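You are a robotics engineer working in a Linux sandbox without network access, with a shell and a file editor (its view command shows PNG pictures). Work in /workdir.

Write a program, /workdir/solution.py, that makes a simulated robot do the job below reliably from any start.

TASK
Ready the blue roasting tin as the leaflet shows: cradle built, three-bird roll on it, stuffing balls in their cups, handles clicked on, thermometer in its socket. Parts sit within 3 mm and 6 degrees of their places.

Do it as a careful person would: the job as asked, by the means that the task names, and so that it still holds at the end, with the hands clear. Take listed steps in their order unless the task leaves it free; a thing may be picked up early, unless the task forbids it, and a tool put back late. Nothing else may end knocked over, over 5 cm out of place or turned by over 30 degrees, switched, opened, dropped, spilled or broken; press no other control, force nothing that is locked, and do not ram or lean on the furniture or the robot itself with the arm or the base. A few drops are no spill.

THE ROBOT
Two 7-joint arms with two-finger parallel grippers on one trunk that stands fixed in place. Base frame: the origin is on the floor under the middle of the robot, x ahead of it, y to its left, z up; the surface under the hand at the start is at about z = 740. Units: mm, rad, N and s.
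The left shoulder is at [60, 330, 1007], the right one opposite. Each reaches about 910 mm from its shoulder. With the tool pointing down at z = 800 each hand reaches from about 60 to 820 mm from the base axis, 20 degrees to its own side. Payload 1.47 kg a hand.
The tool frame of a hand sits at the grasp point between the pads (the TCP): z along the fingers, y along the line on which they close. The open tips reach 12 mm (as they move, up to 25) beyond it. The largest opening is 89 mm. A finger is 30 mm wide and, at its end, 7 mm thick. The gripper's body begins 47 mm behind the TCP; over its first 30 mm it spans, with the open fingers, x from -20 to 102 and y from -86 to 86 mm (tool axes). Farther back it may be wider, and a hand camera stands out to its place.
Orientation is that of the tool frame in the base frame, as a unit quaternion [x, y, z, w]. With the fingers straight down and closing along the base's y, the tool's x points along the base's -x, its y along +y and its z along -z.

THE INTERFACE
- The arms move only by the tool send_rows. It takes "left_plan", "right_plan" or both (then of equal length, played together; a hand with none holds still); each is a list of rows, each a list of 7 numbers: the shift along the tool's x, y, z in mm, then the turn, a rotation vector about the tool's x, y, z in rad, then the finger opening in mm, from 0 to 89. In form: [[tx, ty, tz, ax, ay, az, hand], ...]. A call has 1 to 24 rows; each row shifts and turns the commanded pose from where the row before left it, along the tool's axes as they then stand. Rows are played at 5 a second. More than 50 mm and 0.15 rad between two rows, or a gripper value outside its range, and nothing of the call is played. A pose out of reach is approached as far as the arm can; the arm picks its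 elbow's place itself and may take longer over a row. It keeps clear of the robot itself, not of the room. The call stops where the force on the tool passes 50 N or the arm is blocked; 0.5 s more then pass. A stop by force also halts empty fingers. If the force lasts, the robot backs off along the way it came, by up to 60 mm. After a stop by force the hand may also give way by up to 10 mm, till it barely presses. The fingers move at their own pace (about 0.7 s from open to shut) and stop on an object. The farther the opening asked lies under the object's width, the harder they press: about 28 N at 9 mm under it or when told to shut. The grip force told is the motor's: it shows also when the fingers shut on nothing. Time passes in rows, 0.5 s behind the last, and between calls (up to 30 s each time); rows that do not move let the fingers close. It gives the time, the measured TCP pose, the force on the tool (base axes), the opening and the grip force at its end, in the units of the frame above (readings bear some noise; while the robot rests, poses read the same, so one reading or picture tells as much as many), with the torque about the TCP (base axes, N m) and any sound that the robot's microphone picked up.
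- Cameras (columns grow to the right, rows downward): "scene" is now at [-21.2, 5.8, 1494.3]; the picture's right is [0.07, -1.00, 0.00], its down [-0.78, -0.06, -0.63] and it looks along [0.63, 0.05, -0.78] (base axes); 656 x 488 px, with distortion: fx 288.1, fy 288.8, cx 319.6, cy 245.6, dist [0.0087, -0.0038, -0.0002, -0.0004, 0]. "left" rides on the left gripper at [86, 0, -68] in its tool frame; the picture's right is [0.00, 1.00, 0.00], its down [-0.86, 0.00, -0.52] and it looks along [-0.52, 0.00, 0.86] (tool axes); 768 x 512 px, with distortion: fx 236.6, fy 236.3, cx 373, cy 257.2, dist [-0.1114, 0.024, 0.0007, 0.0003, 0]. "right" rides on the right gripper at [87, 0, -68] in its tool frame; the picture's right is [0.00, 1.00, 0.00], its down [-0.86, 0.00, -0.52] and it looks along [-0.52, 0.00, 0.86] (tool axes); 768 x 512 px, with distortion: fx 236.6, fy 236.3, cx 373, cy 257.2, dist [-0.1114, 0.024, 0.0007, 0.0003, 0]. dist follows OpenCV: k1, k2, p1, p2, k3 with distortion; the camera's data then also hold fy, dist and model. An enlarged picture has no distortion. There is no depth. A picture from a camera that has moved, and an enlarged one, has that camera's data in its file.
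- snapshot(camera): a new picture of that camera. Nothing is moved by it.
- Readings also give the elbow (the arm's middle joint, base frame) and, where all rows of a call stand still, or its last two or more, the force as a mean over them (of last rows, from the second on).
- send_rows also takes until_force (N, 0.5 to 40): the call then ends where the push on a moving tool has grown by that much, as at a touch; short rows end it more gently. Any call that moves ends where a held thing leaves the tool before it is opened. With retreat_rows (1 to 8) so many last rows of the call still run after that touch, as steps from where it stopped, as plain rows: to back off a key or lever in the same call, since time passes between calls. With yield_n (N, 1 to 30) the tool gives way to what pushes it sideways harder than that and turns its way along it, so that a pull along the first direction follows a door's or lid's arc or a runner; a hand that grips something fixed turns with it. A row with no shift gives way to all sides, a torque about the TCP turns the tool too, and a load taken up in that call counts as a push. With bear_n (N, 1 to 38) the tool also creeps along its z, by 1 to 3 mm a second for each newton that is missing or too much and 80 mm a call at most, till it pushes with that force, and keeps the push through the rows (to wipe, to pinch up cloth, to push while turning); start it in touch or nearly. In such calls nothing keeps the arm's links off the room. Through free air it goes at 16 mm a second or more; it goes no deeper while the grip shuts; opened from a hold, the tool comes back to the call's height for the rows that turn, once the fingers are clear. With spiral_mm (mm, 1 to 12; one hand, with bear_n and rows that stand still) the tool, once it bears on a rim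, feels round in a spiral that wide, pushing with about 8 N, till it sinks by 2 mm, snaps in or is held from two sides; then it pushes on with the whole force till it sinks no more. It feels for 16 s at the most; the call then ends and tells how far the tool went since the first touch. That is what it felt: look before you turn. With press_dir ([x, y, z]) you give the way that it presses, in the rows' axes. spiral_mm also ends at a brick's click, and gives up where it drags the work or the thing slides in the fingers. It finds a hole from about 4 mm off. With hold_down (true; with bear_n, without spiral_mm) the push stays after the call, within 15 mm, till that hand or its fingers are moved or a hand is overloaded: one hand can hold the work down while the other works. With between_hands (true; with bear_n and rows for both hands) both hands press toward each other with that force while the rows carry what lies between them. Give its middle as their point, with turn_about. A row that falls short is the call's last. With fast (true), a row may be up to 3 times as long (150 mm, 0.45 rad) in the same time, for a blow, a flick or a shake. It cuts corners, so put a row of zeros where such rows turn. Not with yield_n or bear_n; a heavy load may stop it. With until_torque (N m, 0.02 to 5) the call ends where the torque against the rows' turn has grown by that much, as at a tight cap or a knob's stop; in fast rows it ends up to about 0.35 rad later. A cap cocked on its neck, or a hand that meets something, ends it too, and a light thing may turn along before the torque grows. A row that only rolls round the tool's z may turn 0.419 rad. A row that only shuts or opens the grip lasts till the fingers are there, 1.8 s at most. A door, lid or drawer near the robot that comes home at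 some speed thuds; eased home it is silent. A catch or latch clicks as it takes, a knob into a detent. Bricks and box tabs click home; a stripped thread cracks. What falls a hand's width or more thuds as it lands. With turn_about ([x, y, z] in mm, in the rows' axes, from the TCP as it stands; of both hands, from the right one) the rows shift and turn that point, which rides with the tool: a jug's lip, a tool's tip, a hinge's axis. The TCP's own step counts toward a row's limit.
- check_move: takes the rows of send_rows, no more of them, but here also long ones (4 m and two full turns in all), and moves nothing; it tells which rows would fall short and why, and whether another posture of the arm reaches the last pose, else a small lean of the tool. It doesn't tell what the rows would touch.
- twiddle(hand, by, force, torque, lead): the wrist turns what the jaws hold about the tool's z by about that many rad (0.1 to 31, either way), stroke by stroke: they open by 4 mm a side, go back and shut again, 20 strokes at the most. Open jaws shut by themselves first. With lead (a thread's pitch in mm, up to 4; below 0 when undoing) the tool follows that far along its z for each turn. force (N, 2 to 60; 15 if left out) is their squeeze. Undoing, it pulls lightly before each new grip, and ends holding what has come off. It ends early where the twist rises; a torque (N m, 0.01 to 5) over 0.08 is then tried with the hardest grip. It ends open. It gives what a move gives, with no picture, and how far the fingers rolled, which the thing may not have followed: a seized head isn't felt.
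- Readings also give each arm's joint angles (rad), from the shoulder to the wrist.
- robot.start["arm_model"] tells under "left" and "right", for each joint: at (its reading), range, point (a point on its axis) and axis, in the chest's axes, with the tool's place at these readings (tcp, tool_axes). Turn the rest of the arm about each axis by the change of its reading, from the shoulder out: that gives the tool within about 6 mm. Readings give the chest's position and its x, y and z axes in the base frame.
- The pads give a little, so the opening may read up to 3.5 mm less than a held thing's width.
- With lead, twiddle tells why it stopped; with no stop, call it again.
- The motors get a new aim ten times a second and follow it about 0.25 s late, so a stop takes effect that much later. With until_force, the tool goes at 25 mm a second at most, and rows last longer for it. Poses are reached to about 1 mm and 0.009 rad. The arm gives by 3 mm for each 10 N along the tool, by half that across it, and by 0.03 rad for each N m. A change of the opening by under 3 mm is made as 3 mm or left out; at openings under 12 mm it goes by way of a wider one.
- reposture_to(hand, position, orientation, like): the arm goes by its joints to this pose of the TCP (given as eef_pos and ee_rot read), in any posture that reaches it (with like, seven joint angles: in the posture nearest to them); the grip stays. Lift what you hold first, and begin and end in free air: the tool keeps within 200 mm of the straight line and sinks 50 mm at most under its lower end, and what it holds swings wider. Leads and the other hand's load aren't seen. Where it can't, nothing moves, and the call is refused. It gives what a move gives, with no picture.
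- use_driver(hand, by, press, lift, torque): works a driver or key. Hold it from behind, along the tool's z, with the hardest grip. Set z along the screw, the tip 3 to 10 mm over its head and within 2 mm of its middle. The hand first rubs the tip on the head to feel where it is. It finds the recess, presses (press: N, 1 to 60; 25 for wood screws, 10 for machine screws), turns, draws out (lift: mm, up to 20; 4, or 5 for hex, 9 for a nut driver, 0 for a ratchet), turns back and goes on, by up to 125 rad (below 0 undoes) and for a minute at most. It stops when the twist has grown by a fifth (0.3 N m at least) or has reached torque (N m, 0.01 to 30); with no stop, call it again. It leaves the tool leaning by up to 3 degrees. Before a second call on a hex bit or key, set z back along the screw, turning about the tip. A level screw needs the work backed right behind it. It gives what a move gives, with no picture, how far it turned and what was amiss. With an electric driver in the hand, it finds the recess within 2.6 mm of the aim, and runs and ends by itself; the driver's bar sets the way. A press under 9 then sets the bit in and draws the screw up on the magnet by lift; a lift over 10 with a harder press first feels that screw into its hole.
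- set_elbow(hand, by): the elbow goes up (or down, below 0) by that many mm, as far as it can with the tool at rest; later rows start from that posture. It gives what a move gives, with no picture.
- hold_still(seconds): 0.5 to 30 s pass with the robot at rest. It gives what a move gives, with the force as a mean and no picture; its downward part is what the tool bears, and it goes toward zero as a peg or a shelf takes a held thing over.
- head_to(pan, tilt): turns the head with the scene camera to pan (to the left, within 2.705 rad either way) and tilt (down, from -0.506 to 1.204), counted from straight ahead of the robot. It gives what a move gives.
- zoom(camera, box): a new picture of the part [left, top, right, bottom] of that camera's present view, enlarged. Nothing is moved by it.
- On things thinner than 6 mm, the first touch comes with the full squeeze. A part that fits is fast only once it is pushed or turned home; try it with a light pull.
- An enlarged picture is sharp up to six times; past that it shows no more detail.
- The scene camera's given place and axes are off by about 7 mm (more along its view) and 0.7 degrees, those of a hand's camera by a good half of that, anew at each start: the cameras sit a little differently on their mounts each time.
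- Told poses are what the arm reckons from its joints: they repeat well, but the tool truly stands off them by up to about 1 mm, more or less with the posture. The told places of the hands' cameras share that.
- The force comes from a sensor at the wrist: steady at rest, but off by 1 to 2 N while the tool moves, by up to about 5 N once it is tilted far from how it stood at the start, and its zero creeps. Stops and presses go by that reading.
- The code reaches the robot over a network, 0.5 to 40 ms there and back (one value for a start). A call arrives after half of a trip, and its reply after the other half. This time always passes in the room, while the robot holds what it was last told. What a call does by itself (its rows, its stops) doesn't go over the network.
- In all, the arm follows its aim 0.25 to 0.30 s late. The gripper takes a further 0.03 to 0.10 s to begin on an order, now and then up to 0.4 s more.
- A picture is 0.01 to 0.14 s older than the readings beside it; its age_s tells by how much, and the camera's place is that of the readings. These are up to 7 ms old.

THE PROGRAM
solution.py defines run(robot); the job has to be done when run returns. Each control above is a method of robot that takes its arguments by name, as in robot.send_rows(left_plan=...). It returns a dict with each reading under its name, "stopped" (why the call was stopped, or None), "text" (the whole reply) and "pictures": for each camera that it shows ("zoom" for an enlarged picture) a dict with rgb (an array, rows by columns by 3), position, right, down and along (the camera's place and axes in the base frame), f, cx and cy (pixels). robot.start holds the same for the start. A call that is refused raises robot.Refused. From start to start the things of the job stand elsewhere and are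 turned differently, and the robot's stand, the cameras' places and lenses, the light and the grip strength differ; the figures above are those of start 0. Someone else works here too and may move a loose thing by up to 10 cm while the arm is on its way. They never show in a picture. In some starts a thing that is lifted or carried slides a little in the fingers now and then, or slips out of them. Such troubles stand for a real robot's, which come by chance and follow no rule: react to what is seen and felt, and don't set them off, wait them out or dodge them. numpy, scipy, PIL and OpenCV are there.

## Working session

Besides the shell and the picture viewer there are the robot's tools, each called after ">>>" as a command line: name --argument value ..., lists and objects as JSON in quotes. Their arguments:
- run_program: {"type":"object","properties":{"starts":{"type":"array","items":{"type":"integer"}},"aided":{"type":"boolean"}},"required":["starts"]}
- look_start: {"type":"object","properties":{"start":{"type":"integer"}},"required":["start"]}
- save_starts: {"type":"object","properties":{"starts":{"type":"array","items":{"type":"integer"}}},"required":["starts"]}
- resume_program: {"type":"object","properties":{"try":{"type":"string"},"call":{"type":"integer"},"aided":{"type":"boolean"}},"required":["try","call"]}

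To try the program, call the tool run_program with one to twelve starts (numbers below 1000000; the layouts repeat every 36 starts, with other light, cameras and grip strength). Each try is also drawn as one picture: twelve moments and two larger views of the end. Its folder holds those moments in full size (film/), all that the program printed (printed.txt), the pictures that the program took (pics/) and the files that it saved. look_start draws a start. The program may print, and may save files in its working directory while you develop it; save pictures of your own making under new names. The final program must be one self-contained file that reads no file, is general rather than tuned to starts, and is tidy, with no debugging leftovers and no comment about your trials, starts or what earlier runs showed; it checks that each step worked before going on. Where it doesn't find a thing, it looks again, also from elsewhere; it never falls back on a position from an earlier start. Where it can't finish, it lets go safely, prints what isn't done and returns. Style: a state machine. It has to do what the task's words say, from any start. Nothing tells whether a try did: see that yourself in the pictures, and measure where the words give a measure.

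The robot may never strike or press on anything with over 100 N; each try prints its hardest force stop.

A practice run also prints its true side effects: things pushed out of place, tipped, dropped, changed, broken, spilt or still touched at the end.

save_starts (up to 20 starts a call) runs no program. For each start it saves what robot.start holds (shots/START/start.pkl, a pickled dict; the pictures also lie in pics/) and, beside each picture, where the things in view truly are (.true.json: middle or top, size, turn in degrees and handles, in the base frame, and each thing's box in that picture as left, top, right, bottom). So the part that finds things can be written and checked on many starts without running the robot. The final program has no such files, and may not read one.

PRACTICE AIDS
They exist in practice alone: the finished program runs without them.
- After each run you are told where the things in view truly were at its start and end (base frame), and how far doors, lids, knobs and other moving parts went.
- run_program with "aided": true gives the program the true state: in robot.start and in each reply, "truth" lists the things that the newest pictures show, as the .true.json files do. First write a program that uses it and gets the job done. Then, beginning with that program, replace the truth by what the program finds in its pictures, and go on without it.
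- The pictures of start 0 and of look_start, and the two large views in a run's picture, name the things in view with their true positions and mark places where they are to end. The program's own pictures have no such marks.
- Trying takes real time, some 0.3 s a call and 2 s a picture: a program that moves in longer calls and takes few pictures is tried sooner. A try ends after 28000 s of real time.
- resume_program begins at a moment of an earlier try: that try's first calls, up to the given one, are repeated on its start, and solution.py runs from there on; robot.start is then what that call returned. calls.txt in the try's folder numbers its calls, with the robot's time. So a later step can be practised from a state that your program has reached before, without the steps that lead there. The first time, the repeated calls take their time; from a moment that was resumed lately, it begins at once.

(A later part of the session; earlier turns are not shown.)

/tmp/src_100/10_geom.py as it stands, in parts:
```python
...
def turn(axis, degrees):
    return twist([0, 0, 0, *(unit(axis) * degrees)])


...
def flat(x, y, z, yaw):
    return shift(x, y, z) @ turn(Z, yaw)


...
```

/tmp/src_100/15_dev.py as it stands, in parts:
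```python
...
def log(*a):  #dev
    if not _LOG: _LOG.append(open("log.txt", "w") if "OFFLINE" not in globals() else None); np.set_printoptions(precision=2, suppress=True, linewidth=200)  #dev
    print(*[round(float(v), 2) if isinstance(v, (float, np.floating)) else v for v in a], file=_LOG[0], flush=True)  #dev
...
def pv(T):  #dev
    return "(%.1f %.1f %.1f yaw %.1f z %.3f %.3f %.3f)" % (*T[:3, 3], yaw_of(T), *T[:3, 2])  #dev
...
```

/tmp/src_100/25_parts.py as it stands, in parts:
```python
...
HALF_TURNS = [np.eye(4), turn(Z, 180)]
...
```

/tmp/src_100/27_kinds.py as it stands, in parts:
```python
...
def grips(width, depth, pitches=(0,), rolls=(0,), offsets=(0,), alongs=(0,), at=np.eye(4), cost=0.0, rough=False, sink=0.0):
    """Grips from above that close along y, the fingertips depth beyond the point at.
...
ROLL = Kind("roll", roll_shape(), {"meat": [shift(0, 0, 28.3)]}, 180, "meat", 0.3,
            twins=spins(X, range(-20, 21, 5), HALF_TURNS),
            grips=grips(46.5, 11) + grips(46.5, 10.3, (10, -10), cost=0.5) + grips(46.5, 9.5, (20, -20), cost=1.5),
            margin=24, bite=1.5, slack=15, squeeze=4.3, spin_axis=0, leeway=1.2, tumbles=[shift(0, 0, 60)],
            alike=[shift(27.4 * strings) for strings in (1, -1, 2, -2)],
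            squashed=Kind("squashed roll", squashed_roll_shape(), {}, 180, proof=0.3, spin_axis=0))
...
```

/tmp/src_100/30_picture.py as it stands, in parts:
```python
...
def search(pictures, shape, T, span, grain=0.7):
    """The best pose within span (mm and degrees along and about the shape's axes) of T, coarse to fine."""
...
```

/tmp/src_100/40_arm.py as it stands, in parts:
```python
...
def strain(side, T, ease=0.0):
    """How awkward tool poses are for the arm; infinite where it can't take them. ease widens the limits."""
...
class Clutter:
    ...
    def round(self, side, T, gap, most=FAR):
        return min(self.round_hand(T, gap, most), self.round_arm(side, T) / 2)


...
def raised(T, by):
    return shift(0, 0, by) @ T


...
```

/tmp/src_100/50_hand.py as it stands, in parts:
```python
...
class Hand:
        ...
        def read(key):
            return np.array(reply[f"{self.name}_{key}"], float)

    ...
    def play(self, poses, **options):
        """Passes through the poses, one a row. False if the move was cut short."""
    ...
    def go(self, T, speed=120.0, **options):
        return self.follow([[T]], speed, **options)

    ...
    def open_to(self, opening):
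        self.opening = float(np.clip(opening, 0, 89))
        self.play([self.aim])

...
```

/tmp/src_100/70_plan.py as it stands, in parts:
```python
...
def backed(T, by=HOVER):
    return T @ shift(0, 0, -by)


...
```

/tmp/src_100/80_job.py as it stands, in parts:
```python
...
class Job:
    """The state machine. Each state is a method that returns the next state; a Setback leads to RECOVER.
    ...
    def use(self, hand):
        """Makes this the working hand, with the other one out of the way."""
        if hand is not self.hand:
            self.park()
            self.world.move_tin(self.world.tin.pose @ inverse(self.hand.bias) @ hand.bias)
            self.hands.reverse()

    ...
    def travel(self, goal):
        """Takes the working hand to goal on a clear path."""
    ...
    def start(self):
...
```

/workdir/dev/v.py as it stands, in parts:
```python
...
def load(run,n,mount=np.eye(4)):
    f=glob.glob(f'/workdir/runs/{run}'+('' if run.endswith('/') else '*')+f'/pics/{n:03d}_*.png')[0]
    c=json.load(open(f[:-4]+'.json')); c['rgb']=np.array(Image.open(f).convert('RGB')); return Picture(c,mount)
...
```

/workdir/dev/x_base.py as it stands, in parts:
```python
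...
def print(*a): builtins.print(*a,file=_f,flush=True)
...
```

```bash
cd /workdir && cat > dev/rolltab.py <<'EOF'
import glob,re,os,numpy as np
seen=set()
for d in sorted(glob.glob('/workdir/runs/[01]*_start*')):
    f=d+'/log.txt'; b=os.path.basename(d)
    if int(b[:3])<40 or not os.path.exists(f): continue
    T=open(f).read()
    if '== CALIBRATE' not in T: continue
    L=T.split('\n')
    i=next((i for i,l in enumerate(L) if re.match(r'move \w+ roll',l)),None)
    if i is None: continue
    hand=L[i].split()[1]
    j=next((k for k in range(i,len(L)) if L[k].startswith('== GRASP')),None)
    if j is None: continue
    e=next((k for k in range(j+1,len(L)) if L[k].startswith('==')),len(L))
    R=[re.match(r' +[lr] t (\S+) \[(.*?)\].* gap (\S+) (\S+)(.*)',l) for l in L[j:e]]
    R=[r for r in R if r]
    shut=[r for r in R if float(r[3])<60]
    if not shut: continue
    chat=any('left the tool' in r[5] for r in shut) or len(shut)>4
    full=[float(m) for m in re.findall(r'    %s t .* gap (?:1[5-9]|3[78]|[3-9])\.\d (\d\d\.\d)'%hand[0],T)]
    fit=[l for l in L[j:e] if l.startswith('  fit roll')]
    g=re.search(r'\((\S+) (\S+) (\S+) yaw (\S+) z (\S+) (\S+)',L[i])
    p=np.array(shut[0][2].split(),float); p0=np.array(R[R.index(shut[0])-1][2].split(),float)
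    print(b[:3],b[9:].rjust(3),hand[0],'CHAT' if chat else '    ','full %.1f'%(np.median(full) if full else 0),p0.round(0),'yaw',g[4],'lean',g[5],g[6],' '.join(f'{r[3]}/{r[4]}' for r in shut[:3]))
EOF
python3 dev/rolltab.py | sort -k4,4 -k3,3 | cut -c1-130
```

```text
040   1 l      full 25.4 [ 625. -141.  786.] yaw -90.4 lean 0.259 -0.002 47.6/7.0 47.6/7.0
040   7 l      full 22.7 [675. -91. 786.] yaw -90.2 lean 0.259 -0.001 47.2/7.3 47.2/7.7
040  16 l      full 27.4 [ 676. -138.  786.] yaw -92.7 lean 0.255 -0.186 47.1/7.1 47.1/7.1
040  17 l      full 27.6 [ 626. -141.  786.] yaw -90.1 lean 0.174 -0.000 47.5/6.8 47.5/6.5
042   3 l      full 27.5 [ 626. -140.  787.] yaw -90.4 lean 0.174 -0.001 47.6/6.6 47.6/5.9
053  18 l      full 25.6 [629. -91. 786.] yaw -90.2 lean 0.087 -0.000 47.9/7.4 47.6/5.7
053  19 l      full 27.5 [ 724. -135.  785.] yaw -97.1 lean 0.321 -0.342 47.5/6.7 47.5/6.5
053  24 l      full 27.6 [ 674. -138.  787.] yaw -92.9 lean 0.254 -0.174 46.9/8.5 46.9/9.2
053  26 l      full 25.6 [ 676. -138.  785.] yaw -92.7 lean 0.255 -0.174 47.5/6.6 47.5/6.2
060  27 l      full 27.5 [ 625. -142.  786.] yaw -90.2 lean 0.174 -0.001 47.7/6.8 47.7/7.2
060  31 l      full 24.5 [677. -91. 786.] yaw -90.3 lean 0.259 -0.001 48.0/6.3 48.0/6.2
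060  35 l      full 27.6 [690. -86. 784.] yaw -86.6 lean 0.258 0.015 46.8/8.6 46.5/7.6
064  37 l      full 27.6 [ 626. -141.  785.] yaw -90.6 lean 0.174 -0.002 46.8/8.1 46.8/8.4
064  71 l      full 27.7 [690. -85. 785.] yaw -86.8 lean 0.341 0.019 46.4/7.4 46.4/7.5
073 107 l      full 24.6 [693. -86. 780.] yaw -86.6 lean 0.341 0.020 48.0/7.4 46.8/7.6 46.8/7.7
073 127 l      full 24.8 [ 727. -137.  784.] yaw -97.5 lean 0.319 -0.344 46.8/6.9 46.8/6.7
075 145 l      full 27.5 [ 626. -141.  785.] yaw -90.2 lean 0.259 -0.001 46.8/7.1 46.8/7.0
075 147 l      full 27.6 [ 628. -140.  784.] yaw -90.1 lean 0.259 -0.000 47.6/6.7 47.3/6.9
075 151 l      full 21.6 [677. -89. 783.] yaw -90.3 lean 0.259 -0.001 48.1/6.7 48.1/6.3
075 163 l      full 27.6 [ 724. -136.  787.] yaw -97.5 lean 0.319 -0.345 47.7/7.9 47.4/7.3
098 196 l      full 27.6 [ 675. -140.  782.] yaw -90.3 lean 0.342 -0.002 47.6/7.4 47.6/6.8
098 199 l      full 27.6 [ 725. -135.  785.] yaw -97.6 lean 0.318 -0.345 47.5/6.9 47.5/6.9
098 204 l      full 26.6 [ 675. -141.  784.] yaw -90.1 lean 0.342 -0.001 47.3/7.2 47.3/6.5
098 215 l      full 25.4 [689. -86. 784.] yaw -87.4 lean 0.342 0.016 48.1/7.2 47.7/6.6
100 217 l      full 27.6 [ 626. -141.  784.] yaw -89.7 lean 0.259 0.011 47.3/7.5 47.3/7.0
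100 219 l      full 27.5 [ 627. -140.  786.] yaw -90.2 lean 0.259 -0.001 46.1/9.2 46.8/7.4 46.8/7.4
100 223 l      full 27.5 [677. -89. 785.] yaw -90.3 lean 0.259 -0.001 47.6/6.7 46.8/8.1 46.4/7.5
100 234 l      full 24.6 [628. -89. 784.] yaw -90.0 lean 0.087 0.000 47.1/5.9 47.1/6.7
040   0 r      full 22.9 [ 735. -256.  786.] yaw 90.4 lean 0.000 -0.011 47.2/5.1 47.2/5.9
040   2 r      full 24.6 [ 629. -239.  786.] yaw 90.0 lean 0.000 0.000 46.8/6.0 46.8/6.3
040   5 r      full 0.0 [ 633. -245.  787.] yaw 89.7 lean 0.000 -0.000 47.2/7.1 46.8/6.3
040   9 r      full 19.6 [ 680. -239.  787.] yaw 89.4 lean 0.000 -0.000 47.3/5.4 47.6/5.8
040  11 r      full 23.4 [ 730. -190.  785.] yaw 89.2 lean 0.000 -0.000 47.1/5.5 47.1/5.3
040  12 r      full 25.0 [ 630. -238.  785.] yaw 89.9 lean 0.000 -0.000 47.2/5.7 47.2/5.9
042   4 r      full 21.6 [ 629. -240.  786.] yaw 89.5 lean 0.000 -0.000 47.2/6.0 47.2/6.4
042   6 r      full 0.0 [ 701. -186.  787.] yaw 88.7 lean 0.000 -0.000 47.2/6.2 47.2/5.6
042   8 r      full 22.9 [ 679. -239.  787.] yaw 90.0 lean 0.000 0.000 47.1/5.5 47.1/6.1
042  10 r      full 0.0 [ 631. -190.  787.] yaw 90.0 lean -0.087 0.000 47.2/6.1 47.2/6.0
042  13 r      full 0.0 [ 629. -239.  785.] yaw 89.8 lean 0.000 -0.000 46.8/6.6 46.8/7.2
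042  15 r      full 21.2 [ 630. -188.  786.] yaw 90.0 lean 0.000 0.000 47.7/6.3 47.7/5.7
053  20 r      full 0.0 [ 630. -249.  785.] yaw 87.1 lean 0.000 0.001 47.1/5.8 47.1/4.9
053  22 r      full 19.6 [ 629. -190.  785.] yaw 90.1 lean 0.000 0.000 47.2/6.1 47.2/5.2
053  23 r      full 0.0 [ 630. -190.  785.] yaw 89.9 lean 0.000 -0.000 47.3/6.3 46.9/7.2
053  25 r      full 22.9 [ 728. -239.  787.] yaw 89.6 lean 0.000 -0.000 47.2/5.9 47.2/6.2
060  28 r      full 24.6 [ 630. -240.  786.] yaw 89.8 lean 0.000 -0.000 47.2/5.7 47.2/5.6
060  29 r      full 22.4 [ 678. -239.  786.] yaw 89.6 lean 0.000 -0.000 47.3/6.2 47.3/5.6
060  30 r      full 24.6 [ 752. -239.  788.] yaw 90.7 lean -0.002 0.174 47.2/6.3 47.2/6.3
060  32 r      full 0.0 [ 629. -187.  786.] yaw 89.8 lean 0.000 -0.000 47.2/6.3 47.2/5.9
060  33 r      full 0.0 [ 629. -188.  786.] yaw 89.7 lean 0.000 -0.000 46.8/5.6 46.8/5.7
060  34 r      full 23.5 [ 679. -190.  787.] yaw 90.1 lean -0.000 -0.025 47.4/6.0 47.4/6.1
064  36 r      full 23.4 [ 735. -253.  786.] yaw 89.8 lean 0.000 -0.000 47.1/5.7 47.1/5.1
064  40 r      full 22.3 [ 629. -240.  787.] yaw 89.9 lean 0.000 -0.000 46.0/7.7 46.4/6.8
064  49 r      full 18.2 [ 629. -239.  786.] yaw 89.7 lean 0.000 -0.000 46.9/5.9 46.9/6.5
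064  56 r      full 23.0 [ 630. -250.  786.] yaw 86.2 lean 0.000 -0.000 46.9/6.3 46.9/6.7
064  59 r      full 0.0 [ 630. -190.  787.] yaw 90.0 lean 0.000 0.000 47.3/6.2 47.3/5.2
064  64 r      full 24.1 [ 629. -239.  786.] yaw 89.6 lean 0.000 -0.000 47.3/6.2 46.7/6.8
064  69 r      full 19.8 [ 629. -190.  787.] yaw 90.0 lean 0.000 0.000 47.6/6.3 47.6/5.5
064  70 r      full 23.1 [ 679. -190.  785.] yaw 89.9 lean 0.000 -0.000 47.2/6.0 47.2/6.2
073 108 r      full 23.8 [ 734. -253.  781.] yaw 90.0 lean 0.000 0.002 46.4/5.8 46.4/6.3
073 112 r      full 24.3 [ 629. -238.  780.] yaw 90.1 lean 0.000 0.000 47.1/5.9 47.1/5.7
073 114 r      full 22.7 [ 700. -185.  781.] yaw 88.3 lean 0.000 -0.000 47.2/5.9 47.2/5.6
073 119 r      full 0.0 [ 729. -160.  784.] yaw 93.9 lean 0.000 0.000 47.2/5.6 47.2/5.2
073 121 r      full 0.0 [ 629. -240.  780.] yaw 89.9 lean 0.000 -0.000 47.2/6.2 47.2/5.6
073 131 r      full 0.0 [ 629. -188.  782.] yaw 90.4 lean 0.000 0.000 47.2/6.5 46.7/6.3
073 136 r      full 23.9 [ 629. -240.  782.] yaw 89.7 lean 0.000 -0.000 47.2/5.8 47.2/5.4
073 141 r      full 24.4 [ 629. -189.  780.] yaw 89.8 lean 0.000 -0.000 46.4/6.4 46.8/6.2
075 144 r      full 20.9 [ 735. -254.  784.] yaw 89.6 lean 0.000 -0.000 46.8/6.2 46.8/6.0
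075 146 r      full 0.0 [ 629. -239.  785.] yaw 89.8 lean 0.000 -0.000 46.7/7.2 46.7/6.3
075 149 r      full 0.0 [ 632. -245.  785.] yaw 89.7 lean 0.000 -0.000 47.2/5.5 47.2/5.5
075 150 r      full 19.8 [ 700. -186.  784.] yaw 88.3 lean 0.000 -0.000 47.2/5.3 47.6/5.5
075 153 r      full 23.0 [ 679. -239.  786.] yaw 89.7 lean 0.000 -0.000 47.3/6.5 47.3/6.4
075 155 r      full 21.6 [ 730. -191.  784.] yaw 89.6 lean 0.000 -0.000 46.8/6.5 46.8/5.6
075 167 r      full 0.0 [ 628. -189.  784.] yaw 89.8 lean 0.000 -0.000 46.2/6.3 46.2/6.6
098 180 r      full 22.9 [ 735. -254.  785.] yaw 90.3 lean 0.000 -0.011 47.2/4.4 46.1/6.4 46.1/5.9
098 182 r      full 0.0 [ 630. -239.  784.] yaw 89.7 lean 0.000 -0.000 47.2/6.4 46.8/5.9
098 185 r      full 0.0 [ 633. -244.  785.] yaw 89.7 lean 0.000 -0.000 46.8/7.8 46.8/6.6
098 188 r      full 24.4 [ 679. -240.  784.] yaw 89.5 lean 0.000 -0.000 47.1/6.2 47.1/5.2
098 190 r      full 0.0 [ 630. -190.  783.] yaw 89.7 lean 0.000 -0.000 46.8/7.2 46.8/6.7
098 192 r      full 22.3 [ 629. -239.  784.] yaw 89.9 lean 0.000 -0.000 47.1/5.5 47.1/5.8
098 194 r      full 24.0 [ 679. -239.  785.] yaw 89.6 lean 0.000 -0.000 47.2/6.6 47.2/5.6
098 209 r      full 22.8 [ 680. -240.  784.] yaw 89.8 lean 0.000 -0.000 46.5/6.0 46.5/6.2
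100 220 r      full 0.0 [ 629. -240.  783.] yaw 89.3 lean 0.000 -0.000 46.4/7.1 46.4/6.1
100 222 r      full 23.0 [ 701. -186.  785.] yaw 88.6 lean 0.000 -0.000 47.2/5.7 47.2/5.5
100 225 r      full 24.1 [ 680. -239.  786.] yaw 90.0 lean 0.000 -0.000 47.2/6.1 47.2/6.1
100 227 r      full 21.7 [ 730. -189.  784.] yaw 90.0 lean 0.000 0.000 47.2/6.0 47.2/6.1
100 229 r      full 0.0 [ 629. -239.  786.] yaw 90.0 lean 0.000 -0.000 46.8/5.9 46.8/6.0
100 231 r      full 20.6 [ 630. -189.  784.] yaw 89.4 lean 0.000 -0.000 47.7/4.7 47.7/5.1
100 233 r      full 0.0 [ 629. -140.  784.] yaw 89.8 lean -0.087 0.000 47.5/6.1 46.4/6.5 46.4/6.6
042  14 r CHAT full 0.0 [ 680. -239.  786.] yaw 89.9 lean 0.000 -0.000 45.9/2.8 45.6/1.9 49.2/1.8
073 110 r CHAT full 22.4 [ 629. -240.  780.] yaw 89.7 lean 0.000 -0.000 46.1/4.1 45.5/2.6 45.5/3.9
073 142 r CHAT full 0.0 [ 680. -190.  780.] yaw 89.8 lean 0.000 -0.000 40.7/14.7 47.3/2.6 44.9/3.1
075 178 r CHAT full 0.0 [ 680. -190.  785.] yaw 89.5 lean 0.000 -0.000 47.9/2.5 43.9/2.5 44.3/2.2
100 236 r CHAT full 0.0 [ 629. -249.  783.] yaw 86.6 lean 0.000 -0.000 45.6/9.9 46.8/5.3 47.6/7.0
```

```bash
cd /workdir && ls -t dev | head -24 | tr '\n' ' '; echo; f=$(ls -t dev/e_*.py | head -3); for x in $f; do echo "--- $x"; head -60 $x; done; cat build.py
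```

```text
rolltab.py t204.py confirm_stats.py t180.py x_resume.py t182.py thermo_stats.py rollseq.py rollev2.py e_st.py e_base.py e_tw.py e_short.py e_film.py rollev.py var.sh e_sweep.py t146b.py t146.py strength.py lf.sh t2.py rollsurvey2.py rollsurvey.py 
--- dev/e_st.py
def experiment(job, state):
    job.choose(); job.aim()
    h, thing, move = job.hand, job.move.thing, job.move
    h.opening = move.opening
    job.travel(backed(move.pick)); h.go(backed(move.pick, 32))
    out = open("trials.txt", "w")
    rd = lambda: "%.1f/%.1f%s" % (h.gap, h.squeeze, "!" if h.stopped else "")
    for seq in SEQS:
        h.go(move.pick, 40); F0 = h.force; res = []
        for target in seq:
            t0 = TIME[0]; h.open_to(target); res += ["| %.0f:" % target, "%.1fs" % (TIME[0] - t0), rd()]
            for _ in range(WAITS): h.play([h.aim]); res.append(rd())
        h.go(raised(h.aim, 15), 60); res += ["| up", rd(), "%.1f" % (h.force - F0)[2]]; h.play([h.aim] * 10); res += [rd(), "%.1f" % (h.force - F0)[2]]
        print(*res, file=out, flush=True); h.go(raised(move.pick, -.5), 40)
        h.open_to(70.5)
    h.go(backed(h.aim, 60))
TIME = [0]; _note = Hand.note
def note(self, reply): TIME[0] = reply["t"]; _note(self, reply)
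Hand.note = note
SEQS, WAITS = [(56, 53, 50)] * 6, 1
--- dev/e_base.py
def experiment(job, state):
    job.choose(); job.aim()
    h, thing, move = job.hand, job.move.thing, job.move
    h.opening = move.opening
    job.travel(backed(move.pick)); h.go(backed(move.pick, 32))
    centre = backed(move.pick, 11) @ shift(0, 0, fingertips(46.5))
    out = open("trials.txt", "w"); rng = np.random.default_rng(int(time.time()))
    for n in range(COUNT):
        V = dict(tilt=0, pitch=0, depth=9.5, along=0, yaw=0, side=0, start=70.5, rows=None, target=45); V.update(VARIANT)
        pick = centre @ shift(V["along"], V["side"] * (-1) ** n, 0) @ turn(Z, V["yaw"] * (-1) ** n) @ turn(Y, V["pitch"]) @ turn(X, V["tilt"]) @ shift(0, 0, V["depth"] + rng.normal(0, .4) - fingertips(46.5))
        if strain(h.side, pick) > 30: print("skip", file=out); break
        if n == 0: h.go(backed(pick, 30))
        h.go(pick, 40)
        if V["start"] != 70.5: h.open_to(V["start"])
        F0, z0, t0 = h.force, h.pose[2, 3], TIME[0]
        if V["rows"]:
            h.opening = float(V["rows"][-1][0])
            h.note(job.robot.send_rows(**{h.name + "_plan": [[0, y, -r, 0, 0, 0, g] for g, r, y in V["rows"]]}))
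            h.aim = h.aim @ shift(0, sum(r[2] for r in V["rows"]), -sum(r[1] for r in V["rows"])) if not h.stopped else h.pose
        else:
            h.open_to(V["target"])
        rd = lambda: "%.1f/%.1f%s" % (h.gap, h.squeeze, "!" if h.stopped else "")
        res = ["dt%.1f" % (TIME[0] - t0), rd()]; ev = bool(h.stopped)
        for _ in range(2):
            h.play([h.aim]); res.append(rd()); ev |= bool(h.stopped)
        ok = h.go(raised(h.aim, 10), 60); res += ["up", rd(), "%.1f" % (h.force[2] - F0[2])]; ev = h.squeeze < 3.8 or h.gap < 45.2; h.go(raised(pick, -.5), 40)
        print(*res, "EVENT" * int(ev), file=out, flush=True)
        h.open_to(70.5 + V["side"])
        if ev: break
    h.go(backed(h.aim, 60))
TIME = [0]; _note = Hand.note
def note(self, reply): TIME[0] = reply["t"]; _note(self, reply)
Hand.note = note
COUNT = 10
--- dev/e_tw.py
def experiment(job, state):
    job.choose(); job.aim()
    h, thing, move = job.hand, job.move.thing, job.move
    h.opening = move.opening
    job.travel(backed(move.pick)); h.go(backed(move.pick, 32))
    out = open("trials.txt", "w")
    for kw in (dict(by=0.1, force=5), dict(by=-0.1, force=5), dict(by=0.1, force=5), dict(by=-0.1, force=5, lead=-0.05)):
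        h.go(move.pick, 40); t0 = TIME[0]
        try: r = job.robot.twiddle(hand=h.name, **kw)
        except job.robot.Refused as e: print("refused", e, file=out); continue
        h.note(r); h.aim = h.pose; h.opening = min(h.gap, 89)
        print(kw, "dt%.1f %.1f/%.1f" % (TIME[0] - t0, h.gap, h.squeeze), pv(h.pose), h.force, [l for l in r["text"].split("\n") if not l.startswith(("left_", "right_", "t:", "chest", "head pan"))], file=out, flush=True)
        if h.gap > 55: h.open_to(70.5)
    h.opening = 45.0
    if h.gap < 55:
        for _ in range(3): h.play([h.aim]); print("%.1f/%.1f" % (h.gap, h.squeeze), h.stopped, file=out, flush=True)
    h.go(move.pick, 40); h.open_to(70.5); h.go(backed(h.aim, 60))
TIME = [0]; _note = Hand.note
def note(self, reply): TIME[0] = reply["t"]; _note(self, reply)
Hand.note = note
import glob,sys
final='final' in sys.argv
extra=[a for a in sys.argv[1:] if a.endswith('.py')]
files=sorted(glob.glob('/workdir/src/*.py'))
text=''.join(open(f).read() for f in files)
if final: text=''.join(l for l in text.splitlines(True) if not l.rstrip().endswith('#dev')).rstrip()+'\n'
text+=''.join('\n\n'+open(f).read() for f in extra)
compile(text,'solution.py','exec')
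open('/workdir/solution.py','w').write(text); print(len(text.splitlines()),'lines')
```

```bash
cd /workdir && cat > dev/e_hands.py <<'EOF'
def run(robot):
    job = Job(robot); job.start(); w = job.world
    tr = [t for t in robot.start["truth"] if "roll" in str(t.get("name", t))][0] if isinstance(robot.start["truth"], list) else None
    out = open("trials.txt", "w"); print(tr, file=out, flush=True)
    mid = tr.get("middle"); yaw = [v for k, v in tr.items() if "turn" in k][0]
    T = flat(mid[0], mid[1], 772.3, yaw); rng = np.random.default_rng(1)
    for name in ORDER:
        h = [x for x in job.hands if x.name == name][0]; job.use(h)
        picks = [T @ flip @ turn(X, s) @ g.pose for flip in HALF_TURNS for s in range(-30, 31, 5) for g in ROLL.grips + grips(46.5, 9, (28, -28))]
        cost = [strain(h.side, P) + strain(h.side, backed(P)) + 0.06 * np.degrees(np.arccos(-P[2, 2].clip(-1, 1))) for P in picks]
        pick = picks[int(np.argmin(cost))]; print(name, pv(pick), min(cost), file=out, flush=True)
        if not np.isfinite(min(cost)): continue
        h.opening = 70.5; job.travel(backed(pick)); h.go(backed(pick, 32))
        for n in range(COUNT):
            h.go(backed(pick, rng.normal(0, .5)), 40); F0 = h.force
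            h.open_to(45)
            rd = lambda: "%.1f/%.1f%s" % (h.gap, h.squeeze, "!" if h.stopped else "")
            res = [rd()]; ev = bool(h.stopped)
            for _ in range(2):
                h.play([h.aim]); res.append(rd()); ev |= bool(h.stopped)
            h.go(raised(h.aim, 10), 60); res += ["up", rd(), "%.1f" % (h.force[2] - F0[2])]; ev |= h.squeeze < 3.8 or h.gap < 45.2; h.go(raised(pick, -.5), 40)
            print(*res, "EVENT" * int(ev), file=out, flush=True)
            h.open_to(70.5)
            if ev: break
        h.go(backed(h.aim, 70))
        if ev: break
ORDER, COUNT = ("left", "right"), 10
EOF
python3 build.py dev/e_hands.py; python3 - <<'EOF'
import json,glob
f=glob.glob('/workdir/shots/*/pics/*scene.true.json')[0]; d=json.load(open(f)); print(type(d), str(d)[:500])
EOF
```

```text
2584 lines
<class 'dict'> {'time_s': 0.0, 'things': [{'name': 'blue roasting tin', 'centre': [519.0, 159.0, 758.0], 'size': [300.0, 220.0, 36.0], 'yaw': 1.0, 'tilt': 0, 'foot_top_z': [740.0, 776.0], 'box': [287, 182, 398, 291]}, {'name': 'cradle frame', 'centre': [422.0, 404.0, 791.0], 'size': [6.0, 116.0, 87.0], 'yaw': -70.0, 'tilt': 0, 'foot_top_z': [748.0, 835.0], 'box': [237, 199, 250, 255]}, {'name': 'cradle frame', 'centre': [438.0, 359.0, 791.0], 'size': [6.0, 116.0, 87.0], 'yaw': -70.0, 'tilt': 0, 'foot_top_z': [
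```

```bash
cd /workdir && python3 - <<'EOF'
s=open('dev/e_hands.py').read()
a=s.index('    tr = [t'); b=s.index('    T = flat')
s=s[:a]+'''    tr = robot.snapshot(camera="scene")["truth"]; tr = tr["things"] if isinstance(tr, dict) else tr
    tr = [t for t in tr if "roll" in t["name"]][0]
    out = open("trials.txt", "w"); print(tr, file=out, flush=True)
    mid, yaw = tr["centre"], tr["yaw"]
'''+s[b:]
open('dev/e_hands.py','w').write(s)
EOF
python3 build.py dev/e_hands.py
```

```text
2585 lines
```

>>> run_program --starts '[236,178,142,110,14]' --aided true

```text
start 236: the program ran to its end; ended at 35 s after 24 calls; force stops 0; side effects: roast roll broken; picture: runs/101_start236/film.png
truly, at the start (base frame, mm): blue roasting tin middle [565.0, 60.0, 758.0], turned -90.0 degrees; cradle frame middle [519.0, 365.0, 791.0], turned -86.0 degrees; cradle frame middle [523.0, 318.0, 791.0], turned -86.0 degrees; cradle rod middle [623.0, 336.0, 759.0], turned -91.0 degrees; cradle rod middle [655.0, 335.0, 759.0], turned -91.0 degrees; cradle rod middle [687.0, 334.0, 759.0], turned -91.0 degrees; cradle rod middle [719.0, 334.0, 759.0], turned -91.0 degrees; cradle rod middle [751.0, 333.0, 759.0], turned -91.0 degrees; three-bird roll middle [630.0, -250.0, 772.0], turned -93.0 degrees; stuffing ball middle [380.0, -124.0, 755.0], turned -29.0 degrees; stuffing ball middle [351.0, -295.0, 755.0], turned 150.0 degrees; stuffing ball middle [496.0, -214.0, 759.0], turned -85.0 degrees; stuffing ball middle [491.0, -324.0, 759.0], turned -132.0 degrees; stuffing ball middle [400.0, 79.0, 755.0], turned -160.0 degrees; stuffing ball middle [571.0, -152.0, 759.0], turned 85.0 degrees; stuffing ball middle [728.0, -114.0, 755.0], turned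 -95.0 degrees
truly, at the end (base frame, mm): blue roasting tin middle [565.0, 60.0, 758.0], turned -90.0 degrees; cradle frame middle [519.0, 365.0, 791.0], turned -86.0 degrees; cradle frame middle [523.0, 318.0, 791.0], turned -86.0 degrees; cradle rod middle [623.0, 336.0, 759.0], turned -91.0 degrees; cradle rod middle [655.0, 335.0, 759.0], turned -91.0 degrees; cradle rod middle [687.0, 334.0, 759.0], turned -91.0 degrees; cradle rod middle [719.0, 334.0, 759.0], turned -91.0 degrees; cradle rod middle [751.0, 333.0, 759.0], turned -91.0 degrees; three-bird roll middle [619.0, -249.0, 771.0], turned -94.0 degrees; stuffing ball middle [380.0, -124.0, 755.0], turned -29.0 degrees; stuffing ball middle [351.0, -295.0, 755.0], turned 150.0 degrees; stuffing ball middle [496.0, -214.0, 759.0], turned -85.0 degrees; stuffing ball middle [491.0, -324.0, 759.0], turned -132.0 degrees; stuffing ball middle [400.0, 79.0, 755.0], turned -160.0 degrees; stuffing ball middle [571.0, -152.0, 759.0], turned 85.0 degrees; stuffing ball middle [728.0, -114.0, 755.0], turned -95.0 degrees

start 178: the program ran to its end; ended at 35 s after 23 calls; force stops 0; side effects: roast roll broken; picture: runs/101_start178/film.png
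truly, at the start (base frame, mm): blue roasting tin middle [516.0, 86.0, 758.0], turned 4.0 degrees; cradle frame middle [474.0, 315.0, 791.0], turned -97.0 degrees; cradle frame middle [468.0, 268.0, 791.0], turned -97.0 degrees; cradle rod middle [652.0, 427.0, 759.0], turned -93.0 degrees; cradle rod middle [684.0, 426.0, 759.0], turned -93.0 degrees; cradle rod middle [716.0, 424.0, 759.0], turned -93.0 degrees; cradle rod middle [747.0, 423.0, 759.0], turned -93.0 degrees; cradle rod middle [779.0, 421.0, 759.0], turned -93.0 degrees; three-bird roll middle [679.0, -190.0, 772.0], turned -90.0 degrees; stuffing ball middle [407.0, -133.0, 755.0], turned 46.0 degrees; stuffing ball middle [419.0, -244.0, 755.0], turned -66.0 degrees; stuffing ball middle [715.0, 186.0, 755.0], turned -132.0 degrees; stuffing ball middle [597.0, -235.0, 759.0], turned 19.0 degrees; stuffing ball middle [850.0, -158.0, 755.0], turned 98.0 degrees; stuffing ball middle [713.0, 60.0, 755.0], turned -75.0 degrees; stuffing ball middle [827.0, -230.0, 755.0], turned -82.0 degrees
truly, at the end (base frame, mm): blue roasting tin middle [516.0, 86.0, 758.0], turned 4.0 degrees; cradle frame middle [474.0, 315.0, 791.0], turned -97.0 degrees; cradle frame middle [468.0, 268.0, 791.0], turned -97.0 degrees; cradle rod middle [652.0, 427.0, 759.0], turned -93.0 degrees; cradle rod middle [684.0, 426.0, 759.0], turned -93.0 degrees; cradle rod middle [716.0, 424.0, 759.0], turned -93.0 degrees; cradle rod middle [747.0, 423.0, 759.0], turned -93.0 degrees; cradle rod middle [779.0, 421.0, 759.0], turned -93.0 degrees; three-bird roll middle [667.0, -189.0, 771.0], turned -91.0 degrees; stuffing ball middle [407.0, -133.0, 755.0], turned 46.0 degrees; stuffing ball middle [419.0, -244.0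, 755.0], turned -66.0 degrees; stuffing ball middle [715.0, 186.0, 755.0], turned -132.0 degrees; stuffing ball middle [597.0, -235.0, 759.0], turned 19.0 degrees; stuffing ball middle [850.0, -158.0, 755.0], turned 98.0 degrees; stuffing ball middle [713.0, 60.0, 755.0], turned -75.0 degrees; stuffing ball middle [827.0, -230.0, 755.0], turned -82.0 degrees

start 142: the program ran to its end; ended at 44 s after 30 calls; force stops 0; side effects: roast roll broken; picture: runs/101_start142/film.png
truly, at the start (base frame, mm): blue roasting tin middle [516.0, 86.0, 758.0], turned 4.0 degrees; cradle frame middle [474.0, 315.0, 791.0], turned -97.0 degrees; cradle frame middle [468.0, 268.0, 791.0], turned -97.0 degrees; cradle rod middle [652.0, 427.0, 759.0], turned -93.0 degrees; cradle rod middle [684.0, 426.0, 759.0], turned -93.0 degrees; cradle rod middle [716.0, 424.0, 759.0], turned -93.0 degrees; cradle rod middle [747.0, 423.0, 759.0], turned -93.0 degrees; cradle rod middle [779.0, 421.0, 759.0], turned -93.0 degrees; three-bird roll middle [679.0, -190.0, 772.0], turned -90.0 degrees; stuffing ball middle [407.0, -133.0, 755.0], turned 46.0 degrees; stuffing ball middle [419.0, -244.0, 755.0], turned -66.0 degrees; stuffing ball middle [715.0, 186.0, 755.0], turned -132.0 degrees; stuffing ball middle [597.0, -235.0, 759.0], turned 19.0 degrees; stuffing ball middle [850.0, -158.0, 755.0], turned 98.0 degrees; stuffing ball middle [713.0, 60.0, 755.0], turned -75.0 degrees; stuffing ball middle [827.0, -230.0, 755.0], turned -82.0 degrees
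truly, at the end (base frame, mm): blue roasting tin middle [516.0, 86.0, 758.0], turned 4.0 degrees; cradle frame middle [474.0, 315.0, 791.0], turned -97.0 degrees; cradle frame middle [468.0, 268.0, 791.0], turned -97.0 degrees; cradle rod middle [652.0, 427.0, 759.0], turned -93.0 degrees; cradle rod middle [684.0, 426.0, 759.0], turned -93.0 degrees; cradle rod middle [716.0, 424.0, 759.0], turned -93.0 degrees; cradle rod middle [747.0, 423.0, 759.0], turned -93.0 degrees; cradle rod middle [779.0, 421.0, 759.0], turned -93.0 degrees; three-bird roll middle [664.0, -191.0, 770.0], turned -91.0 degrees; stuffing ball middle [407.0, -133.0, 755.0], turned 46.0 degrees; stuffing ball middle [419.0, -244.0, 755.0], turned -66.0 degrees; stuffing ball middle [715.0, 186.0, 755.0], turned -132.0 degrees; stuffing ball middle [597.0, -235.0, 759.0], turned 19.0 degrees; stuffing ball middle [713.0, 60.0, 755.0], turned -75.0 degrees; stuffing ball middle [827.0, -230.0, 755.0], turned -82.0 degrees; stuffing ball middle [361.0, -230.0, 755.0], turned -18.0 degrees

start 110: the program ran to its end; ended at 54 s after 37 calls; force stops 0; side effects: roast roll broken; picture: runs/101_start110/film.png
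truly, at the start (base frame, mm): blue roasting tin middle [565.0, 60.0, 758.0], turned -90.0 degrees; cradle frame middle [505.0, 301.0, 791.0], turned -86.0 degrees; cradle frame middle [509.0, 253.0, 791.0], turned -86.0 degrees; cradle rod middle [611.0, 355.0, 759.0], turned -85.0 degrees; cradle rod middle [643.0, 358.0, 759.0], turned -85.0 degrees; cradle rod middle [675.0, 361.0, 759.0], turned -85.0 degrees; cradle rod middle [707.0, 363.0, 759.0], turned -85.0 degrees; cradle rod middle [739.0, 366.0, 759.0], turned -85.0 degrees; three-bird roll middle [629.0, -240.0, 772.0], turned -90.0 degrees; stuffing ball middle [370.0, 68.0, 755.0], turned -7.0 degrees; stuffing ball middle [732.0, -185.0, 755.0], turned 10.0 degrees; stuffing ball middle [539.0, -215.0, 759.0], turned 94.0 degrees; stuffing ball middle [397.0, -317.0, 755.0], turned 36.0 degrees; stuffing ball middle [496.0, -306.0, 759.0], turned 38.0 degrees; stuffing ball middle [313.0, -100.0, 755.0], turned 112.0 degrees; stuffing ball middle [750.0, -302.0, 755.0], turned 52.0 degrees
truly, at the end (base frame, mm): blue roasting tin middle [565.0, 60.0, 758.0], turned -90.0 degrees; cradle frame middle [505.0, 301.0, 791.0], turned -86.0 degrees; cradle frame middle [509.0, 253.0, 791.0], turned -86.0 degrees; cradle rod middle [611.0, 355.0, 759.0], turned -85.0 degrees; cradle rod middle [643.0, 358.0, 759.0], turned -85.0 degrees; cradle rod middle [675.0, 361.0, 759.0], turned -85.0 degrees; cradle rod middle [707.0, 363.0, 759.0], turned -85.0 degrees; cradle rod middle [739.0, 366.0, 759.0], turned -85.0 degrees; three-bird roll middle [631.0, -242.0, 772.0], turned -90.0 degrees; stuffing ball middle [370.0, 68.0, 755.0], turned -7.0 degrees; stuffing ball middle [732.0, -185.0,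 755.0], turned 10.0 degrees; stuffing ball middle [539.0, -215.0, 759.0], turned 94.0 degrees; stuffing ball middle [397.0, -317.0, 755.0], turned 36.0 degrees; stuffing ball middle [496.0, -306.0, 759.0], turned 38.0 degrees; stuffing ball middle [313.0, -100.0, 755.0], turned 112.0 degrees; stuffing ball middle [750.0, -302.0, 755.0], turned 52.0 degrees

start 14: the program ran to its end; ended at 36 s after 23 calls; force stops 0; side effects: roast roll broken; picture: runs/101_start14/film.png
truly, at the start (base frame, mm): blue roasting tin middle [615.0, 60.0, 758.0], turned -90.0 degrees; cradle frame middle [558.0, 309.0, 791.0], turned -89.0 degrees; cradle frame middle [559.0, 261.0, 791.0], turned -89.0 degrees; cradle rod middle [659.0, 336.0, 759.0], turned -89.0 degrees; cradle rod middle [691.0, 337.0, 759.0], turned -89.0 degrees; cradle rod middle [723.0, 337.0, 759.0], turned -89.0 degrees; cradle rod middle [755.0, 338.0, 759.0], turned -89.0 degrees; cradle rod middle [787.0, 338.0, 759.0], turned -89.0 degrees; three-bird roll middle [679.0, -240.0, 772.0], turned -90.0 degrees; stuffing ball middle [535.0, -143.0, 759.0], turned -129.0 degrees; stuffing ball middle [354.0, -267.0, 755.0], turned -70.0 degrees; stuffing ball middle [350.0, -40.0, 755.0], turned -55.0 degrees; stuffing ball middle [411.0, -117.0, 755.0], turned 7.0 degrees; stuffing ball middle [414.0, 102.0, 755.0], turned 24.0 degrees; stuffing ball middle [435.0, -254.0, 755.0], turned -151.0 degrees; stuffing ball middle [615.0, -326.0, 759.0], turned 88.0 degrees
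truly, at the end (base frame, mm): blue roasting tin middle [615.0, 60.0, 758.0], turned -90.0 degrees; cradle frame middle [558.0, 309.0, 791.0], turned -89.0 degrees; cradle frame middle [559.0, 261.0, 791.0], turned -89.0 degrees; cradle rod middle [659.0, 336.0, 759.0], turned -89.0 degrees; cradle rod middle [691.0, 337.0, 759.0], turned -89.0 degrees; cradle rod middle [723.0, 337.0, 759.0], turned -89.0 degrees; cradle rod middle [755.0, 338.0, 759.0], turned -89.0 degrees; cradle rod middle [787.0, 338.0, 759.0], turned -89.0 degrees; three-bird roll middle [671.0, -241.0, 770.0], turned -90.0 degrees; stuffing ball middle [535.0, -143.0, 759.0], turned -129.0 degrees; stuffing ball middle [354.0, -267.0, 755.0], turned -70.0 degrees; stuffing ball middle [350.0, -40.0, 755.0], turned -55.0 degrees; stuffing ball middle [411.0, -117.0, 755.0], turned 7.0 degrees; stuffing ball middle [414.0, 102.0, 755.0], turned 24.0 degrees; stuffing ball middle [435.0, -254.0, 755.0], turned -151.0 degrees; stuffing ball middle [615.0, -326.0, 759.0], turned 88.0 degrees
```

```bash
cd /workdir; for d in runs/101_*; do echo $d; tail -n +2 $d/trials.txt | cut -c1-110; done
```

```text
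runs/101_start110
left (625.7 -235.3 784.7 yaw -95.4 z 0.243 -0.342 -0.908) 2.9260216094418428
46.4/7.2 46.4/7.4 46.4/6.9 up 46.1/6.3 -4.1 
46.1/7.7 46.4/6.5 46.4/6.1 up 46.4/5.2 -3.1 
46.4/4.6! 46.1/2.8 46.1/3.3 up 45.5/2.1 -3.4 EVENT
runs/101_start14
left (673.6 -235.3 783.9 yaw -98.7 z 0.397 -0.342 -0.852) 4.879656407130615
45.3/6.1! 44.4/4.2 44.4/4.2 up 44.1/4.0 -4.5 EVENT
runs/101_start142
left (674.6 -185.3 784.3 yaw -97.1 z 0.321 -0.342 -0.883) 2.880082905363511
46.4/5.6 46.4/5.5 46.4/6.0 up 46.0/4.6! -4.2 
46.0/6.4! 45.1/3.0 45.1/4.1 up 44.9/2.9! -3.3 EVENT
runs/101_start178
left (674.6 -185.3 784.3 yaw -97.1 z 0.321 -0.342 -0.883) 2.880082905363511
45.4/6.5! 44.3/4.7 44.3/4.1 up 43.9/4.0 -4.1 EVENT
runs/101_start236
left (625.9 -245.1 784.3 yaw -100.1 z 0.303 -0.358 -0.883) 3.3113192592366794
43.1/20.5 46.8/5.8! 44.5/5.1 up 44.5/4.1 -4.3 EVENT
```

```bash
cd /workdir && python3 build.py final && wc -l solution.py && python3 -m pyflakes solution.py; awk 'length>120' solution.py | wc -l; grep -n -i -E "trial|start [0-9]|run [0-9]|debug|#dev|pickle|open\(" solution.py | head -20
```

```text
2473 lines
2473 solution.py
48
700:    trials = np.array(list(itertools.product(*[(np.arange(n) + 0.5) / n * 2 - 1 for n in counts]))) * span
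702:        turns = Rotation.from_rotvec(trials[:, 3:], degrees=True).as_matrix().astype(np.float32)
706:            local = points.astype(np.float32) @ (M[:3, :3] @ turns).transpose(0, 2, 1) + carry(M, trials[:, None, :3])
710:        best = trials[np.argsort(-score)[:30]]
714:        trials = np.r_[best, (best[:, None] + random.uniform(-1, 1, (len(best), 40, 6)) * spread).reshape(-1, 6)]
python3.13: No module named pyflakes
```

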